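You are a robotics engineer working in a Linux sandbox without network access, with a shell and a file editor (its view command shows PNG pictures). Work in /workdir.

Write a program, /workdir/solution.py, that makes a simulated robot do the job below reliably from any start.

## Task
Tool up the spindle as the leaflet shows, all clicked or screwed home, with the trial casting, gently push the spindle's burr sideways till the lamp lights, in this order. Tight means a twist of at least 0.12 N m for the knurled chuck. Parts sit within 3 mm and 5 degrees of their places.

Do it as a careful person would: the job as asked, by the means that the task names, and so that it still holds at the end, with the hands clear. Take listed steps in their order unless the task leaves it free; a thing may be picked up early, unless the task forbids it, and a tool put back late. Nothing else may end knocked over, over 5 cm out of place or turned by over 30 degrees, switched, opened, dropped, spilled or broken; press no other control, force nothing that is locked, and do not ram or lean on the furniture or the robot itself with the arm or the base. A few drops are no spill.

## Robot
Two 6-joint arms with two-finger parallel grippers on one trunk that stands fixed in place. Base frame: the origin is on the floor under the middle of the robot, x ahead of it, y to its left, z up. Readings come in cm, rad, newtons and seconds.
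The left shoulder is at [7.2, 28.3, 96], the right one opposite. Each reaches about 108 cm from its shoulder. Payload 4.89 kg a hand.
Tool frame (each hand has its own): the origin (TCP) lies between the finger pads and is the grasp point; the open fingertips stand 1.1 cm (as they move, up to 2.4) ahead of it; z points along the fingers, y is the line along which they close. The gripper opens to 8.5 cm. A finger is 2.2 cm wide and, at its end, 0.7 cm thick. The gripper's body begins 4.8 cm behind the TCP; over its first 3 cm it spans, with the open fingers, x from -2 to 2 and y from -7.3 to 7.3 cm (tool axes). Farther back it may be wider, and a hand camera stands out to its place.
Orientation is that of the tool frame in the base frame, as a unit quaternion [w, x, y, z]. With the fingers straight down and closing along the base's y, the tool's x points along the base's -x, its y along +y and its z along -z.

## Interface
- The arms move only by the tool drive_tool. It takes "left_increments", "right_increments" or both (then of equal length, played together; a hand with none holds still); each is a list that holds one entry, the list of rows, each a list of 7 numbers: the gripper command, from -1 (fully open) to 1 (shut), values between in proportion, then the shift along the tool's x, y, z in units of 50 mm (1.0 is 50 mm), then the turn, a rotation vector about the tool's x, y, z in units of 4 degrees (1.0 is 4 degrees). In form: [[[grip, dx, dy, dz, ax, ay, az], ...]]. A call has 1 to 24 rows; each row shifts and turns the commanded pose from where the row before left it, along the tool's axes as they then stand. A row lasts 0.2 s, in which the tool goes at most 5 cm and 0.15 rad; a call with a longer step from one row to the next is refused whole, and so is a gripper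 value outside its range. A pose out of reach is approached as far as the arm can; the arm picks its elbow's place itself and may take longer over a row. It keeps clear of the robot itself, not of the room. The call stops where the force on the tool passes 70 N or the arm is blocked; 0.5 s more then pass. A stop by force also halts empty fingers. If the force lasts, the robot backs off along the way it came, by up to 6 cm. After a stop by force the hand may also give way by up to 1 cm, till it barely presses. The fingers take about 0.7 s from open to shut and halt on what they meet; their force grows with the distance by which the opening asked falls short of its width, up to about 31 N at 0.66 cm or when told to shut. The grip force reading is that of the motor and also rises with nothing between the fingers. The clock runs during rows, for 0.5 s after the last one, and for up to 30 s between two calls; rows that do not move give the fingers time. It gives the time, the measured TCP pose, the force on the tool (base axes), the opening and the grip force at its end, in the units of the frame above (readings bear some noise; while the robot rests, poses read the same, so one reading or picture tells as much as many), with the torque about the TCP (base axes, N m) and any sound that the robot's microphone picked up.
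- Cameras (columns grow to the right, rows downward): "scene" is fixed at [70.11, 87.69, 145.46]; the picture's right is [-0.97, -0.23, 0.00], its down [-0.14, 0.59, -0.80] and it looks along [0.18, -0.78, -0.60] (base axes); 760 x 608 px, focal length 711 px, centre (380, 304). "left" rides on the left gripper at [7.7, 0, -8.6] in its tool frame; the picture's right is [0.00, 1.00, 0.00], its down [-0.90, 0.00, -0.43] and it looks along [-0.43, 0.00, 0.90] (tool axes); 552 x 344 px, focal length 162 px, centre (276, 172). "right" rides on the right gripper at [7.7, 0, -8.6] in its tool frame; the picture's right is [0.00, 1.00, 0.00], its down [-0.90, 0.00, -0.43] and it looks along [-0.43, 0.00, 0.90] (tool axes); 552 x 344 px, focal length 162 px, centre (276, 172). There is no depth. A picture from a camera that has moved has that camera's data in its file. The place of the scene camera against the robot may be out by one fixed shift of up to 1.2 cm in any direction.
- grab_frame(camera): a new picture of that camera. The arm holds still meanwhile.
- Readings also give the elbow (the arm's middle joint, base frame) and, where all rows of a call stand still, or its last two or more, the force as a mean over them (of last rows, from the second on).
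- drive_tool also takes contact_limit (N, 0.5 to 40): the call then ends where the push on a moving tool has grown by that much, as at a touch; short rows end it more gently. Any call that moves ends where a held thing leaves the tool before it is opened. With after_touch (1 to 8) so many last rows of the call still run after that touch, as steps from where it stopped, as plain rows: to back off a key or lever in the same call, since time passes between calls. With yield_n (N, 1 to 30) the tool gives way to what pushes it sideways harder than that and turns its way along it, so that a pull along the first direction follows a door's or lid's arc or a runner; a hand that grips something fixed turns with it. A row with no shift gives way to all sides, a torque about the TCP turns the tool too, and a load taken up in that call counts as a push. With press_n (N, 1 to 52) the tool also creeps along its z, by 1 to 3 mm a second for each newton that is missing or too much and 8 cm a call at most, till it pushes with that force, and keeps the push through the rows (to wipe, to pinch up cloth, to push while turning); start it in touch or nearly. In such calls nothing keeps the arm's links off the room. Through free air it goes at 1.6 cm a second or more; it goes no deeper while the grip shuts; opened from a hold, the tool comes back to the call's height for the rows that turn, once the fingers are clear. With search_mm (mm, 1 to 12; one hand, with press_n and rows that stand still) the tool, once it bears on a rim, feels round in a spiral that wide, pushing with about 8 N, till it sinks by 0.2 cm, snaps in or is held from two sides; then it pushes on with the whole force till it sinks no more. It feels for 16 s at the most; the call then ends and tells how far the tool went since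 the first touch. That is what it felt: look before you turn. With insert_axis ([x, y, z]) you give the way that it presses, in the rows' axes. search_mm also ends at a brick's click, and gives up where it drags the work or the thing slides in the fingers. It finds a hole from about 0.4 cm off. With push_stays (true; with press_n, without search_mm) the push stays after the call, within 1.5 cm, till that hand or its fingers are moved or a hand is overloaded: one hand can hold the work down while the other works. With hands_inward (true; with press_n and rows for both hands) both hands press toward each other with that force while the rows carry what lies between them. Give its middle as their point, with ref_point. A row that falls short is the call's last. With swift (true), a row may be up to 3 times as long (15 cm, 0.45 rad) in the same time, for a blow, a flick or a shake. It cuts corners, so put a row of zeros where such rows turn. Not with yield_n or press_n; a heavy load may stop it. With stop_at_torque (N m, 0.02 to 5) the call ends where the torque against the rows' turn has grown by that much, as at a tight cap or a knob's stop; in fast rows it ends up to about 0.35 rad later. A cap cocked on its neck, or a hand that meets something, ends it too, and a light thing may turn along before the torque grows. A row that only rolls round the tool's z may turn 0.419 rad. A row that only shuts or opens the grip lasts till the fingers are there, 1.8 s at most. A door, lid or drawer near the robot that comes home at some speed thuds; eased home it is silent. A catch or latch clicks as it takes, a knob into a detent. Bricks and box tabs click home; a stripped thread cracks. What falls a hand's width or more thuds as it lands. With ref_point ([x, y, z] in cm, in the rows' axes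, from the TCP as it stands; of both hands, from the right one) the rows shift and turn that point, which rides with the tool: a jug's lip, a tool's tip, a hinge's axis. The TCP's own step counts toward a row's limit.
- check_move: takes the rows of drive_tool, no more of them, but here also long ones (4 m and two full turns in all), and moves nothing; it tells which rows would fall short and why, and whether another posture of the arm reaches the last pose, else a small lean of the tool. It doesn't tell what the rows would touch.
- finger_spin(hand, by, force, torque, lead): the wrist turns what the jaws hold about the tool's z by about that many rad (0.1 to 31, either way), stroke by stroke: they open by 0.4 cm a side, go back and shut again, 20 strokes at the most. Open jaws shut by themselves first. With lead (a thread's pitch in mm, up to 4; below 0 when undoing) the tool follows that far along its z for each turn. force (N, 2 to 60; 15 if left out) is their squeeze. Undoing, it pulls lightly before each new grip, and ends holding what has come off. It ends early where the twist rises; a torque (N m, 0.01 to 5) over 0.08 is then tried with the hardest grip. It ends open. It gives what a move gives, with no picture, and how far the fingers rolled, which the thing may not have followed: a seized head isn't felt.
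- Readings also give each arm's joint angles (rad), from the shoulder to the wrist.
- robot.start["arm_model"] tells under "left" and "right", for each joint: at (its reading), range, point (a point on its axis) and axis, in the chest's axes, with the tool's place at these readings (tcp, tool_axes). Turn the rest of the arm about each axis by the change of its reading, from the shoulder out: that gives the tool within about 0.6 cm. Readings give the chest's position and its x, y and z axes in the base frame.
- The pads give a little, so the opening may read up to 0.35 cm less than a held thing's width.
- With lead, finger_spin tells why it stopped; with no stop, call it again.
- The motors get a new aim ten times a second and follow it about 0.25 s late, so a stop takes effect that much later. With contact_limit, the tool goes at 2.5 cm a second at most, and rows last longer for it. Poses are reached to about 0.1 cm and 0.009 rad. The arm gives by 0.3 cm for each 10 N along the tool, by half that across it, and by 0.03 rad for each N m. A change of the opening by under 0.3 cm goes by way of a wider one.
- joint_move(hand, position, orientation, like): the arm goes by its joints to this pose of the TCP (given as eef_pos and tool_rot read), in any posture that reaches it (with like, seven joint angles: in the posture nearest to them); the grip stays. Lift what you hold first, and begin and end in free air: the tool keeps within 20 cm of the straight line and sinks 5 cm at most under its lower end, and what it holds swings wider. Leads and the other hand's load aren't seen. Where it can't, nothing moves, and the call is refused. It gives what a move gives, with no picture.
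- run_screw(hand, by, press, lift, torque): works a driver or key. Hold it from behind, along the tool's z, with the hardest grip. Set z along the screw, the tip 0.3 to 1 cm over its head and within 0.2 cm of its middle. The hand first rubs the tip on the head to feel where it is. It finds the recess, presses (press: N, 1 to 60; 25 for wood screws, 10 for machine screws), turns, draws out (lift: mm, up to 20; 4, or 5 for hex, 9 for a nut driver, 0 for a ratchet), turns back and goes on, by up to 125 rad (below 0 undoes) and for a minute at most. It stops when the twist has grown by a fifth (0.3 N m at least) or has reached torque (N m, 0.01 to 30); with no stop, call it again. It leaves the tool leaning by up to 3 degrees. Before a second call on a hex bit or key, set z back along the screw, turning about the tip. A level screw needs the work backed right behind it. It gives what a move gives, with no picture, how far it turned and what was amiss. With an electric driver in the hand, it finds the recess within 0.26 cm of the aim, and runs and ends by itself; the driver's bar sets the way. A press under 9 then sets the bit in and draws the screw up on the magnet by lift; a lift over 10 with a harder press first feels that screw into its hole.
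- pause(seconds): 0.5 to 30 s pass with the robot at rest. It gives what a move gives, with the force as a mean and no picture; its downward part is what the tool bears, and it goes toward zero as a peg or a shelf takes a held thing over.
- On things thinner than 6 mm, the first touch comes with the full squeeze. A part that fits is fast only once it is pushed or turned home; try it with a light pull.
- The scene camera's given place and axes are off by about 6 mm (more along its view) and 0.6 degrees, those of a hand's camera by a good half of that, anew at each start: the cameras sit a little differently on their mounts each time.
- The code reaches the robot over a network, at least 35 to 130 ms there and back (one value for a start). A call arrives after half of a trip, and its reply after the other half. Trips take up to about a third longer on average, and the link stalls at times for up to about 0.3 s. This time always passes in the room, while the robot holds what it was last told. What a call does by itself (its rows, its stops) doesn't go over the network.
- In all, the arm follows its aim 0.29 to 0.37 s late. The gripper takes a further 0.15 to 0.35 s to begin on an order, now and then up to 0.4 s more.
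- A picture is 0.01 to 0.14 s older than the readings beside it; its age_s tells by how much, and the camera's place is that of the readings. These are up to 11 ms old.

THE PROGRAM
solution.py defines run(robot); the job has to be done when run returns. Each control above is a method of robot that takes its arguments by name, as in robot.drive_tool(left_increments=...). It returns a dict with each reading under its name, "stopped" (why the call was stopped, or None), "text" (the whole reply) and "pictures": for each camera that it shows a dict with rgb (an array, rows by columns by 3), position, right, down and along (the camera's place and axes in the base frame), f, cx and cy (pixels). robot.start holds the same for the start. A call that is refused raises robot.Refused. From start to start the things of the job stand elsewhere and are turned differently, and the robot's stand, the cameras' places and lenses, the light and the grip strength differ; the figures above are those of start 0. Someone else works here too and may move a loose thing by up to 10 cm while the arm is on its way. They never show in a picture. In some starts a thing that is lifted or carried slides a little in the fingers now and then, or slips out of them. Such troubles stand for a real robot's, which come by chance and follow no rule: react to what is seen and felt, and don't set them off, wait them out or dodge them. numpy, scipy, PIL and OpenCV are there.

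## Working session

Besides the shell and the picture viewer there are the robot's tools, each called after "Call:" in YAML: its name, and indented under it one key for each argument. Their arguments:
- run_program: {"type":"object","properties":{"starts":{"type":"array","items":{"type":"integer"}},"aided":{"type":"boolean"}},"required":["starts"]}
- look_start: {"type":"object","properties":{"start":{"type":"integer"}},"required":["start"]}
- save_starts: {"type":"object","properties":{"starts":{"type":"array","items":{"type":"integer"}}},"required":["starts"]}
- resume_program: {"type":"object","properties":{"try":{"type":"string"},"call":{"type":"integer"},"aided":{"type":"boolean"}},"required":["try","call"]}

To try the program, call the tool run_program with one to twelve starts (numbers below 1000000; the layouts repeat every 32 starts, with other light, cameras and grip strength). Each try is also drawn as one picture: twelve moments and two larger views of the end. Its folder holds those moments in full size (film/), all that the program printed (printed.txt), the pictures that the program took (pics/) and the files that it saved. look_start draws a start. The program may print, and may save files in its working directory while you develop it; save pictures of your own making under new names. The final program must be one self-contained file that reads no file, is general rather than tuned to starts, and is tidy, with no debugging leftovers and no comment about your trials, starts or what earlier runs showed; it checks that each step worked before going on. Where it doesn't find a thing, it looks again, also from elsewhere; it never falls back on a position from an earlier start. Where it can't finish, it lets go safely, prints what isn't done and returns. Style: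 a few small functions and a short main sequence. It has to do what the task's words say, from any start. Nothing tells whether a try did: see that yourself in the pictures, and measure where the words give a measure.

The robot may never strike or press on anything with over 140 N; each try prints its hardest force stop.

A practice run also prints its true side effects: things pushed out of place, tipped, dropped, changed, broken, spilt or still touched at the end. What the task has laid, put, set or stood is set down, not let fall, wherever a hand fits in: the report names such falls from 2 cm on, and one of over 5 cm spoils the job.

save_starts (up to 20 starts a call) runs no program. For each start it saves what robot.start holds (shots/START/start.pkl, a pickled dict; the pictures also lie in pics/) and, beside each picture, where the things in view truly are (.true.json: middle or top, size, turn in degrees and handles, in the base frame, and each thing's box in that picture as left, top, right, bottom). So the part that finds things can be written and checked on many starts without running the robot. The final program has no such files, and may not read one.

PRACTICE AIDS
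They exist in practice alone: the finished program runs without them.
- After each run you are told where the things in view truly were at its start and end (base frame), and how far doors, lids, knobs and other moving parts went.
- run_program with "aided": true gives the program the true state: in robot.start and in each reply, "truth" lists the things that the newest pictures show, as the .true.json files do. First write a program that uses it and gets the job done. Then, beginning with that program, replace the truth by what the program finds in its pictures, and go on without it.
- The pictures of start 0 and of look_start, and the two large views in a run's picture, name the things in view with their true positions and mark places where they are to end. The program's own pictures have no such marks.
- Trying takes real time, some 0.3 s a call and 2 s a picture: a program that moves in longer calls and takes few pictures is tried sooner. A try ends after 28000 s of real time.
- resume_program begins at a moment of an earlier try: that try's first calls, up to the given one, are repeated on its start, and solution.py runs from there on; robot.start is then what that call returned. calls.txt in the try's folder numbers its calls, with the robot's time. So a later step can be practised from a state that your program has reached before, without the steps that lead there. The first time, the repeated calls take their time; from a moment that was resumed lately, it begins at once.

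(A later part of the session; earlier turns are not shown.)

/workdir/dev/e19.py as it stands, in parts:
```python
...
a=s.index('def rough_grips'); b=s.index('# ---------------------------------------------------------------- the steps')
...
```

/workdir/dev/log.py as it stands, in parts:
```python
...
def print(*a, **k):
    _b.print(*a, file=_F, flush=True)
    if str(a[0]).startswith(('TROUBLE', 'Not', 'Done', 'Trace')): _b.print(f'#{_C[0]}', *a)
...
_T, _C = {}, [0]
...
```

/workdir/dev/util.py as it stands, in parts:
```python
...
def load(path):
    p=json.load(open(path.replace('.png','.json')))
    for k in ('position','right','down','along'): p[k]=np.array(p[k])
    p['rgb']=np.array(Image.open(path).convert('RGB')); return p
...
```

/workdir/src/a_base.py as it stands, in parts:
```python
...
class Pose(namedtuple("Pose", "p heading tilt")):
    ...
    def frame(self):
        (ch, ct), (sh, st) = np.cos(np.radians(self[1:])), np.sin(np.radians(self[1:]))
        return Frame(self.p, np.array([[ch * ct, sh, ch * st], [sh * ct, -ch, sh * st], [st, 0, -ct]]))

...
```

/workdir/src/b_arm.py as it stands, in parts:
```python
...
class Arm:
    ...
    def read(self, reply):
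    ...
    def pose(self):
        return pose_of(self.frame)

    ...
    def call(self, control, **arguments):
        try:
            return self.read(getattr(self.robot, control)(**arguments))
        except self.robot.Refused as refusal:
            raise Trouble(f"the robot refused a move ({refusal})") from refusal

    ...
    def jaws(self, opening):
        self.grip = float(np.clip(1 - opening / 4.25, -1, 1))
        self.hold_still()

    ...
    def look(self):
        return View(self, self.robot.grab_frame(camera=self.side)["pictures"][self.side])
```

```bash
cd /workdir && cut -c1-220 runs/044_start42/log.txt | grep -v "press=4 p" | head -70
```

```text
  #5 t267.5 l joint0  p[74.69 18.65 91.59] h-60 t45 F[-0.2 -0.9  0.4] w5.85 foot [ 0.01 -0.   14.98] 
  #6 t268.5 l joint0  p[74.7  18.65 91.19] h-60 t45 F[ 0.1  0.3 -0.3] w5.85 foot [ 0.02 -0.01 14.58] 
TROUBLE a part has come loose on the spindle
  #7 look: held ring true-spindle [-0.15  0.28 15.4 ] tilt 12 in tool [-0.98  0.01  1.55]
Done {'rubber boot': ([75.0, 18.0, 85.6], 0), 'clamp ring': ([74.9, 18.3, 89.4], 12)} [74.7  18.65 91.19] [ 0.1  0.3 -0.3] 5.85
  #11 t272.4 l drive1  p[74.7  18.65 91.19] h-60 t45 F[ 0.5  0.4 -0.1] w5.85 foot [ 0.02 -0.   14.58] 
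  #12 t278.2 l drive24  p[92.42 15.34 81.64] h-60 t45 F[0.5 0.  0.7] w5.85 foot [17.74 -3.31  5.03] 
  #13 t279.1 l drive1  p[92.39 15.34 81.64] h-60 t45 F[ 0.  -0.2  0.2] w5.85 foot [17.7  -3.31  5.03] 
  #14 look: held ring true-spindle [17.6 -3.   5.9] tilt 12 in tool [-0.95 -0.01  1.51]
  #14 fit ring share 0.43 err [ 0.05 -0.05 -0.32] tilt est 0.1 true 12
  #14 fit ring share 0.57 err [-0.05  0.08  0.23] tilt est 21.8 true 12
  #15 t281.7 l drive8 conta=3 p[92.69 15.2  78.11] h-60 t45 F[ 0.4  0.2 -1.3] w5.85 foot [17.9  -3.21  1.5 ] 
  #16 t282.7 l drive1  p[92.69 15.2  78.11] h-60 t45 F[-0.2  0.4  0.2] w5.85 foot [17.89 -3.21  1.5 ] 
  #17 t285.4 l drive10 press=2 p[92.71 15.2  77.27] h-60 t45 F[ 0.5 -0.5 -0.8] w5.85 foot [17.91 -3.21  0.66] 
  #18 t288.1 l drive10 press=2 p[92.69 15.17 76.82] h-60 t45 F[ 0.2 -0.9  1.6] w5.85 foot [17.89 -3.24  0.21] 
  #19 t290.9 l drive10 press=2 p[92.69 15.17 76.72] h-60 t45 F[ 0.4 -0.9  1.8] w5.85 foot [17.9  -3.24  0.11] 
  #37 t331.7 l drive2 conta=8 p[89.74  4.48 89.28] h40 t20 F[ 0.3 -0.5  0.9] w0.0  
locate casting 0.52 [74.79 40.09 74.  ] [0. 0. 1.] true [74.8, 40.0, 76.3] 0
locate ring 0.83 [92.91 14.87 74.  ] [0. 0. 1.] true [92.9, 14.8, 74.5] 0
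locate chuck 0.79 [ 76.02 -29.68  74.  ] [0. 0. 1.] true [76.0, -29.8, 75.6] 0
locate burr 0.85 [ 70.42 -11.8   74.  ] [0. 0. 1.] true [70.4, -11.9, 76.4] 0
  #49 t367.4 l drive24 conta=4 p[74.42 18.53 91.26] h-40 t45 F[ 0.3 -0.3  0.5] w6.95  
  #50 t370.0 l drive9 conta=4 p[74.45 18.47 86.74] h-40 t45 F[ 0.   0.5 -0.7] w6.95  
  #53 t375.9 l drive10 press=10 yield=1.5 p[74.44 18.5  86.29] h-40 t45 F[-1.2 -1.   9.3] w5.09  heard: snap
  #56 look: [('rubber boot', [75.0, 18.0, 85.5], 0), ('test spindle', [75.0, 18.0, 79.4], 0), ('test spindle nose', [75.0, 18.0, 88.5], None)] [0.0]
Done {'rubber boot': ([75.0, 18.0, 85.5], 0), 'clamp ring': ([92.9, 14.8, 74.5], 0)} [ 74.54  18.45 102.78] [-1.2 -0.1 -0.4] 6.92
#56 grasp ring left -60 45 2
  #58 t385.1 l drive2 conta=8 p[92.74 15.52 82.29] h-60 t45 F[0.2 0.  0.6] w6.92  
  #60 fit ring share 0.95 err [0.07 0.08 0.05] tilt est 0.0 true 0
  #61 t388.6 l drive6 conta=4 p[92.8  15.55 79.41] h-60 t45 F[ 0.3 -0.3 -0.5] w7.58  
  #62 fit ring share 0.96 err [0.05 0.11 0.05] tilt est 0.0 true 0
  #63 t390.8 l drive6 conta=4 p[92.63 15.35 76.81] h-60 t45 F[0.3 0.6 0.6] w7.58  
  #64 fit ring share 0.80 err [0.04 0.04 0.05] tilt est 0.0 true 0
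  #67 t395.1 l drive2  p[92.54 15.38 80.38] h-60 t45 F[ 0.6 -0.3 -0.2] w5.83 foot [17.78 -3.13  4.08] 
  #68 look: held ring true-spindle [17.8 -3.1  4.6] tilt 0 in tool [-0.87  0.01  1.65]
  #68 fit ring share 0.67 err [ 0.09 -0.01  0.03] tilt est 0.0 true 0
  #68 fit ring share 0.56 err [0.   0.13 0.47] tilt est 23.4 true 0
  #69 t401.2 l drive24  p[ 74.84  18.52 100.07] h-60 t45 F[-0.4 -0.2 -1.2] w5.83 foot [ 0.14  0.01 23.77] 
  #70 t402.1 l drive1  p[ 74.86  18.52 100.07] h-60 t45 F[-0.4  0.  -0.4] w5.83 foot [ 0.16  0.01 23.77] 
  #71 t403.8 l drive2 conta=8 p[74.37 18.45 98.49] h-60 t45 F[0.4 0.5 0. ] w5.83 foot [-0.33 -0.06 22.19] 
  #72 look: held ring true-spindle [-0.3  0.  22.7] tilt 0 in tool [-0.87 -0.06  1.66]
  #73 t407.7 l drive15 conta=4 p[74.82 18.43 91.3 ] h-60 t45 F[-0.5  0.5  0. ] w5.83 foot [ 0.12 -0.07 15.  ] 
  #74 t408.6 l joint0  p[75.16 17.76 91.27] h-60 t45 F[ 0.  -0.2 -0.5] w5.83 foot [ 0.46 -0.75 14.97] 
  #75 t411.4 l drive10 press=2 p[75.38 17.25 91.3 ] h-60 t45 F[-0.3 -1.1 -0.2] w5.83 foot [ 0.68 -1.25 15.  ] 
  #76 t414.1 l drive10 press=2 p[75.56 17.01 91.29] h-60 t45 F[-1.1  2.  -0.7] w5.83 foot [ 0.86 -1.49 14.99] 
  #77 t416.9 l drive10 press=2 p[75.55 17.   91.29] h-60 t45 F[-1.2  2.   0.4] w5.83 foot [ 0.85 -1.5  14.99] 
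  #78 t417.9 l joint0  p[74.24 19.33 91.33] h-60 t45 F[-0.1  0.6 -0.7] w5.83 foot [-0.45  0.82 15.03] 
  #79 t420.6 l drive10 press=2 p[73.98 19.76 91.34] h-60 t45 F[-0.1 -0.2 -0.8] w5.83 foot [-0.72  1.26 15.04] 
  #80 t423.4 l drive10 press=2 p[73.86 19.96 91.26] h-60 t45 F[ 0.7 -2.3  0.2] w5.83 foot [-0.83  1.45 14.96] 
  #81 t426.1 l drive10 press=2 p[73.89 19.96 91.25] h-60 t45 F[ 0.9 -0.2 -0.2] w5.83 foot [-0.8   1.45 14.95] 
  #82 t427.1 l joint0  p[74.74 18.48 91.33] h-60 t45 F[-0.6  0.3  0.4] w5.83 foot [ 0.02  0.   15.03] 
  #83 t428.1 l joint0  p[74.72 18.47 90.85] h-60 t45 F[ 0.9 -0.1 -0.1] w5.83 foot [ 0.   -0.01 14.55] 
  #84 t430.8 l drive10 press=4 yield=1.5 p[74.72 18.47 89.34] h-60 t45 F[ 0.  -0.9 -0.2] w5.83 foot [ 0.   -0.01 13.04] 
  #85 t433.7 l drive10 press=4 yield=1.5 p[74.74 18.45 87.76] h-60 t45 F[-0.7  0.   0.4] w5.83 foot [ 0.03 -0.02 11.46] 
  #86 t436.4 l drive10 press=4 yield=1.5 p[74.75 18.47 86.33] h-60 t45 F[0.4 0.1 1.3] w5.83 foot [ 0.04 -0.01 10.03] 
  #87 t439.1 l drive10 press=4 yield=1.5 p[74.71 18.5  86.22] h-60 t45 F[-0.3 -0.8  4.8] w5.83 foot [-0.01  0.02  9.92] heard: snap
  #90 look: [('rubber boot', [75.0, 18.0, 85.5], 0), ('clamp ring', [75.0, 18.0, 84.5], 0), ('test spindle', [75.0, 18.0, 79.4], 0), ('test spindle nose', [75.0, 18.0, 88.5], None)] [-0.0]
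  #91 look: [('rubber boot', [75.0, 18.0, 85.5], 0), ('clamp ring', [75.0, 18.0, 84.5], 0), ('test spindle', [75.0, 18.0, 79.4], 0), ('test spindle nose', [75.0, 18.0, 88.5], None)] [-0.0]
Done {'rubber boot': ([75.0, 18.0, 85.5], 0), 'clamp ring': ([75.0, 18.0, 84.5], 0)} [ 74.78  18.45 102.83] [-0.6 -0.4  0.7] 7.72
```

```bash
cd /workdir && cat runs/0[2-4]*/log.txt | grep -o "heard: [^/]*" | sort | uniq -c; cat runs/0[2-4]*/log.txt | grep -o "stopped[^/]*" | sed 's/[0-9.-]\+/N/g' | cut -c1-150 | sort | uniq -c; grep -h "rolled" runs/039*/log.txt | cut -c1-330 | head -6; for r in runs/035_start* runs/039_start*; do echo $r $(grep "look: \[" $r/log.txt | tail -1 | grep -o "\(boot\|ring\|chuck\|burr\)', \[[^]]*\], [0-9]*" | sed "s/', \[[^,]*,[^,]*,//; s/\]//"); done
```

```text
      1 heard: pop
    113 heard: snap
      3 heard: thud 
      1 heard: thud, thud 
      1 heard: thud, thud, thud
      1 heard: thud, thud, thud, thud
      1 stopped in row N (left hand): it sank and bears again, or is held from two sides; the commanded pose is now the measured one
      2 stopped in row N (left hand): the held thing left the tool; the commanded pose is
      7 stopped in row N (left hand): the held thing left the tool; the commanded pose is now the measured one
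      2 stopped in row N (left hand): the held thing left the tool; the commanded pose is now the measured one)
      2 stopped in row N (right hand): the force on the tool changed by as much as was asked; the commanded pose now lies on the row's line, as far along as t
      1 stopped in row N (right hand): the held thing left the tool; the commanded pose
      1 stopped in row N (right hand): the held thing left the tool; the commanded pose 
     11 stopped in row N (right hand): the held thing left the tool; the commanded pose is now the measured one
      4 stopped in row N (right hand): the held thing left the tool; the commanded pose is now the measured one)
     38 stopped', 'text', 't', 'chest position', 'chest axes', 'fingers rolled', 'strokes', 'truth', 'pictures']
      1 stopped', 'text', 'taken', 'truth', 'pictures']
     36 stopped: the twist at the wrist rose to the torque asked for
      1 stopped})")
  #189 t450.8 l finge0 by=20 torqu=0.18 p[75.01  8.01 94.36] h11 t-0 F[ 0.8  1.  -0.9] w3.59  fingers rolled: 18.675 / strokes: 7
  #190 t488.0 l finge0 by=20 torqu=0.18 p[75.04  8.01 94.23] h42 t-1 F[-0.3 -0.4 -0.4] w3.59  fingers rolled: 5.585 / strokes: 4 / stopped: the twist at the wrist rose to the torque asked for
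  #153 t370.4 l finge0 by=20 torqu=0.18 p[75.    7.96 94.22] h10 t-1 F[-0.7 -0.4 -0.8] w3.59  fingers rolled: 18.675 / strokes: 7
  #154 t415.9 l finge0 by=20 torqu=0.18 p[75.03  8.03 94.06] h180 t1 F[ 1.  -0.5 -0.3] w3.68  fingers rolled: 6.318 / strokes: 5 / stopped: the twist at the wrist rose to the torque asked for
  #179 t445.3 l finge0 by=20 torqu=0.18 p[75.01 17.98 94.24] h20 t-1 F[-0.2 -0.5  0.2] w3.53  fingers rolled: 18.5 / strokes: 7
  #180 t491.3 l finge0 by=20 torqu=0.18 p[75.04 18.03 94.05] h-179 t1 F[-0.2  0.   0.5] w3.53  fingers rolled: 6.301 / strokes: 5 / stopped: the twist at the wrist rose to the torque asked for
runs/035_start34 boot 85.5, 0 ring 84.5, 0 chuck 93.5, 0 burr 95.7, 0
runs/035_start35 boot 85.5, 0 ring 84.5, 0 chuck 93.5, 0 burr 95.7, 0
runs/035_start39 boot 85.5, 0 ring 84.5, 0 chuck 93.5, 0 burr 95.7, 0
runs/035_start40 boot 85.5, 0 ring 84.5, 0 chuck 93.5, 0 burr 95.7, 0
runs/035_start42 boot 85.5, 0 ring 84.5, 0 chuck 93.5, 0
runs/035_start43 boot 85.5, 0 ring 84.5, 0 chuck 93.5, 0 burr 95.7, 0
runs/035_start44 boot 85.5, 0 ring 84.5, 0 chuck 93.5, 0 burr 95.7, 0
runs/035_start46 boot 85.5, 0 ring 84.5, 0 chuck 93.5, 0 burr 95.7, 0
runs/035_start49 boot 85.5, 0 ring 84.5, 0 chuck 93.5, 0
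runs/035_start52 boot 85.5, 0 ring 84.5, 0 chuck 93.5, 0 burr 95.7, 0
runs/035_start56 boot 85.5, 0 ring 84.5, 0 chuck 93.5, 0 burr 95.7, 0
runs/035_start61 boot 85.5, 0 ring 84.5, 0 chuck 93.5, 0 burr 95.7, 0
runs/039_start24 boot 85.5, 0 ring 84.5, 0 chuck 93.5, 0 burr 95.7, 0
runs/039_start29 boot 85.5, 0 ring 84.5, 0 chuck 93.5, 0 burr 95.7, 0
runs/039_start42 boot 85.6, 0 ring 84.5, 0 chuck 93.5, 0 burr 95.7, 0
runs/039_start46 boot 85.5, 0 ring 84.5, 0 chuck 93.5, 0 burr 95.7, 0
runs/039_start49 boot 85.5, 0 ring 84.5, 0 chuck 93.5, 0 burr 95.7, 0
runs/039_start83 boot 85.5, 0 ring 84.5, 0 chuck 93.5, 0 burr 95.7, 0
runs/039_start86 boot 85.5, 0 ring 84.5, 0 chuck 93.5, 0 burr 95.7, 0
runs/039_start87 boot 85.5, 0 ring 84.5, 0 chuck 93.5, 0 burr 95.7, 0
runs/039_start90 boot 85.5, 0 ring 84.5, 0 chuck 93.5, 0 burr 95.7, 0
runs/039_start92 boot 85.5, 0 ring 84.5, 0 chuck 93.5, 0 burr 95.7, 0
runs/039_start94 boot 85.5, 0 ring 84.5, 0 chuck 93.5, 0 burr 95.7, 0
runs/039_start95 boot 85.5, 0 ring 84.5, 0 chuck 93.5, 0 burr 95.7, 0
```

```bash
cd /workdir/dev && cat > x9.py <<'EOF'
def go(bench):
    arm = min(bench.arms, key=lambda a: np.linalg.norm((a.frame.p - a.spindle.p)[:2]))
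    def truth(r):
        arm.look(); t = _T['knurled chuck']; print('Done', t['centre'][2], t['yaw'], 'hand', round(arm.pose.heading, 1), 'torque', r[arm.side + '_ft_torque'][2], arm.opening)
    arm.jaws(0)
    for i in range(9):
        r = arm.call('drive_tool', **{arm.side + '_increments': [[[1, 0, 0, 0, 0, 0, 0.15 * (i > 0)]] + [[1, 0, 0, 0, 0, 0, 0]] * 4]}); truth(r)
EOF
python mk.py 039_start24 190 x9.py >/dev/null
```

```text
(no output)
```

Call:
resume_program:
  try: "039_start24"
  call: 190
  aided: true

```text
start 24: the program ran to its end; ended at 505 s after 19 calls; force stops 0; side effects: ts chuck is still touched; picture: runs/045_start24/film.png
truly, at the start (base frame, cm): rubber boot middle [98.0, -18.7, 75.6], turned 20.0 degrees; clamp ring middle [73.2, -12.1, 74.5], turned -121.0 degrees; knurled chuck middle [91.1, -8.7, 75.6], turned 67.0 degrees; round burr middle [76.9, -25.9, 76.4], turned 29.0 degrees; trial casting middle [95.0, 4.4, 76.3], turned 46.0 degrees; test spindle middle [75.0, 8.0, 79.4], turned -90.0 degrees; test spindle nose middle [75.0, 8.0, 88.5], turned to 0.0 degrees (shut -4.0, open 4.0); test spindle gimbal middle [75.0, 8.0, 84.6], turned to 0.0 degrees (shut -4.0, open 4.0); barrel burr middle [86.5, -25.0, 76.8], turned -90.0 degrees
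truly, at the end (base frame, cm): rubber boot middle [75.0, 8.0, 85.5], turned 1.0 degrees; clamp ring middle [75.0, 8.0, 84.6], turned -100.0 degrees; knurled chuck middle [75.0, 8.0, 93.5], turned 79.0 degrees; round burr middle [76.9, -25.9, 76.4], turned 29.0 degrees; trial casting middle [95.0, 4.4, 76.3], turned 46.0 degrees; test spindle middle [75.0, 8.0, 79.4], turned -90.0 degrees; test spindle nose middle [75.0, 8.0, 88.5], turned to 0.1 degrees (shut -4.0, open 4.0); tapered burr middle [86.5, -17.0, 76.9], turned -90.0 degrees; barrel burr middle [86.5, -25.0, 76.8], turned -90.0 degrees
truly, parts that move: test spindle nose turns from -4 (shut) to 4 (open) degrees: 0 at the start, -0.2 to 0.1 on the way, 0.1 at the end; test spindle gimbal turns from -4 (shut) to 4 (open) degrees: 0 at the start, -0.2 to 0.1 on the way, -0.1 at the end
#3 Done 93.5 83.0 hand 68.8 torque -0.02 2.38
#5 Done 93.5 83.0 hand 68.6 torque 0.16 2.38
#7 Done 93.5 83.0 hand 68.0 torque 0.18 2.38
#9 Done 93.5 82.0 hand 67.3 torque 0.22 2.38
#11 Done 93.5 81.0 hand 66.6 torque 0.18 2.38
#13 Done 93.5 81.0 hand 66.3 torque 0.19 2.38
#15 Done 93.5 81.0 hand 65.6 torque 0.17 2.38
#17 Done 93.5 80.0 hand 64.8 torque 0.16 2.38
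#19 Done 93.5 79.0 hand 64.2 torque 0.18 2.38
```

```bash
cd /workdir && grep -c pop runs/045_start24/log.txt; grep "look: \[" runs/045_start24/log.txt | grep -o "ring', \[[^]]*\]"; cat runs/0[23]*/log.txt | grep "look: \[" | grep -o "ring', \[[^]]*\]" | sed 's/.*, //' | sort | uniq -c; cat runs/0[23]*/log.txt | grep "look: \[" | grep -o "boot', \[[^]]*\]" | sed 's/.*, //' | sort | uniq -c; grep "look: \[" runs/0[23]*/log.txt | grep "ring', \[[^]]*84.6\]" | cut -c1-200; python - <<'EOF'
import json,glob
for t in json.load(open(sorted(glob.glob('/workdir/shots/0/pics/*scene.true.json'))[0]))['things']: print(t)
EOF
```

```text
0
ring', [75.0, 8.0, 84.6]
ring', [75.0, 8.0, 84.6]
ring', [75.0, 8.0, 84.6]
ring', [75.0, 8.0, 84.6]
ring', [75.0, 8.0, 84.6]
ring', [75.0, 8.0, 84.6]
ring', [75.0, 8.0, 84.6]
ring', [75.0, 8.0, 84.6]
ring', [75.0, 8.0, 84.6]
    144 84.5]
    178 85.5]
      4 85.6]
{'name': 'rubber boot', 'centre': [72.2, -27.5, 75.6], 'size': [5.2, 5.2, 3.2], 'yaw': -175.0, 'tilt': 0, 'foot_top_z': [74.0, 77.2], 'box': [497, 232, 526, 259]}
{'name': 'clamp ring', 'centre': [72.8, -14.9, 74.5], 'size': [5.9, 5.9, 1.1], 'yaw': 118.0, 'tilt': 0, 'foot_top_z': [74.0, 75.1], 'box': [484, 274, 519, 299]}
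{'name': 'knurled chuck', 'centre': [97.0, 13.2, 75.6], 'size': [2.4, 2.4, 3.2], 'yaw': -36.0, 'tilt': 0, 'foot_top_z': [74.0, 77.2], 'box': [311, 353, 328, 378]}
{'name': 'round burr', 'centre': [90.0, 15.4, 76.4], 'size': [1.6, 1.6, 4.8], 'yaw': 91.0, 'tilt': 0, 'foot_top_z': [74.0, 78.7], 'box': [356, 364, 367, 391]}
{'name': 'trial casting', 'centre': [85.8, 27.5, 76.3], 'size': [17.0, 10.0, 4.6], 'yaw': 173.0, 'tilt': 0, 'foot_top_z': [74.0, 78.6], 'handles': [[80.8, 28.1, 77.4]], 'box': [312, 409, 441, 503]}
{'name': 'test spindle', 'centre': [80.0, 8.0, 79.4], 'size': [22.0, 14.0, 10.9], 'yaw': -90.0, 'tilt': 0, 'foot_top_z': [74.0, 84.9], 'box': [376, 302, 493, 428]}
{'name': 'test spindle nose', 'centre': [80.0, 8.0, 88.5], 'moves': 'turns', 'axis': [0.0, 1.0, 0.0], 'pivot': [80.0, 8.0, 84.6], 'now': 0.0, 'shut_open': [-4.0, 4.0], 'box': [435, 261, 453, 314]}
{'name': 'test spindle gimbal', 'centre': [80.0, 8.0, 84.6], 'moves': 'turns', 'axis': [1.0, 0.0, 0.0], 'pivot': [80.0, 8.0, 84.6], 'now': 0.0, 'shut_open': [-4.0, 4.0], 'box': [434, 307, 451, 315]}
```

```bash
cd /workdir && cat src/*.py > /tmp/all.py && (python -m pyflakes /tmp/all.py 2>&1 | head); awk 'length>120 {print FILENAME": "FNR": "length}' src/*.py; python - <<'EOF'
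import ast,re,collections
s=open('/tmp/all.py').read(); t=ast.parse(s)
names=collections.Counter(re.findall(r'\w+',s))
for n in ast.walk(t):
    if isinstance(n,(ast.FunctionDef,ast.ClassDef)):
        print(n.name, n.end_lineno-n.lineno+1, names[n.name]-1, '' if ast.get_docstring(n) else 'NODOC', end=' | ')
EOF
```

```text
python3.13: No module named pyflakes
src/a_base.py: 152: 121
src/a_base.py: 159: 127
src/b_arm.py: 35: 129
src/e_fit.py: 20: 121
src/e_fit.py: 53: 129
src/e_fit.py: 71: 124
src/e_fit.py: 139: 121
src/f_bench.py: 7: 122
src/f_bench.py: 45: 122
src/f_bench.py: 64: 122
src/f_bench.py: 91: 129
src/f_bench.py: 131: 125
src/f_bench.py: 141: 132
src/f_bench.py: 142: 129
src/g_job.py: 51: 128
src/g_job.py: 141: 127
src/g_job.py: 221: 129
src/g_job.py: 243: 124
src/g_job.py: 273: 124
src/g_job.py: 354: 122
src/g_job.py: 386: 124
Trouble 2 21  | unit 2 4 NODOC | level 4 31  | bearing 2 8 NODOC | wrap 2 8 NODOC | turned 2 5 NODOC | Frame 21 12  | standing 2 6 NODOC | Pose 13 11  | pose_of 4 2 NODOC | line 7 20  | distance 6 4  | corners 5 1 NODOC | spheres 5 1  | finger_reach 3 5  | finger_prisms 6 1  | hand_spheres 8 1  | Arm 93 2  | sample 3 9 NODOC | grid 3 3 NODOC | View 34 1  | blend 8 2  | bench_area 6 1  | kernel 7 1 NODOC | spots 15 2  | circles 3 16  | outline 10 5  | edges 18 3  | fit 18 2  | refined 8 6  | shape 3 13  | toppled 7 2  | locate 17 1  | calibrate 9 2  | Bench 93 1  | first_look 18 1  | circle_spindle 11 1  | scan 5 1  | place_things 9 1  | look_around 13 1  | off_floor 4 1  | grip_pose 9 4  | holding 4 5  | fitting_heading 8 2  | grip_headings 6 2 NODOC | room_above 3 2  | free_grasps 11 1  | placing 3 4  | best_grasp 14 1  | holds 3 6  | check_grip 3 6 NODOC | lower 5 6  | rise 2 5 NODOC | pick 29 3  | inspect_load 7 3  | creep 6 5  | let_go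 3 4 NODOC | set_down 17 3  | stroke 11 1  | openness 6 1  | nudge 17 1  | foot_height 2 2 NODOC | centre_ring 11 1  | touch_down 14 3  | feel_around 3 3  | click_home 13 1 NODOC | seat_on_thread 9 1  | put_on 17 4  | press_again 17 1  | screw_on 25 1  | lamp_is_lit 5 1  | pushing 5 5  | push_burr 18 1  | put_back 10 1  | empty_hands 10 2  | insist 14 1  | run 18 0 NODOC | at 2 36 NODOC | local 2 12 NODOC | carry 2 6 NODOC | relative 2 8 NODOC | inverse 2 1 NODOC | nudged 3 2  | frame 3 124 NODOC | shifted 2 24 NODOC | at_height 2 5 NODOC | __init__ 7 2 NODOC | read 10 2 NODOC | pose 2 121 NODOC | links 18 14  | roll_between 3 3 NODOC | above 4 7  | call 5 3 NODOC | drive 5 2 NODOC | follow 5 10 NODOC | hold_still 2 4 NODOC | press 3 4  | jaws 3 11 NODOC | settle 4 7  | look 2 6 NODOC | __init__ 15 2 NODOC | project 3 8 NODOC | shows 2 1 NODOC | without 8 2  | misses 4 2 NODOC | misfit 2 1 NODOC | place 3 17 NODOC | nearest 3 3 NODOC | place 2 17 NODOC | __init__ 5 2 NODOC | under 4 5  | clearance 19 8  | route 13 5  | kept_low 9 1  | travel 6 8  | move 11 5 NODOC | viewpoint 8 2  | view_from 7 2  | 
```

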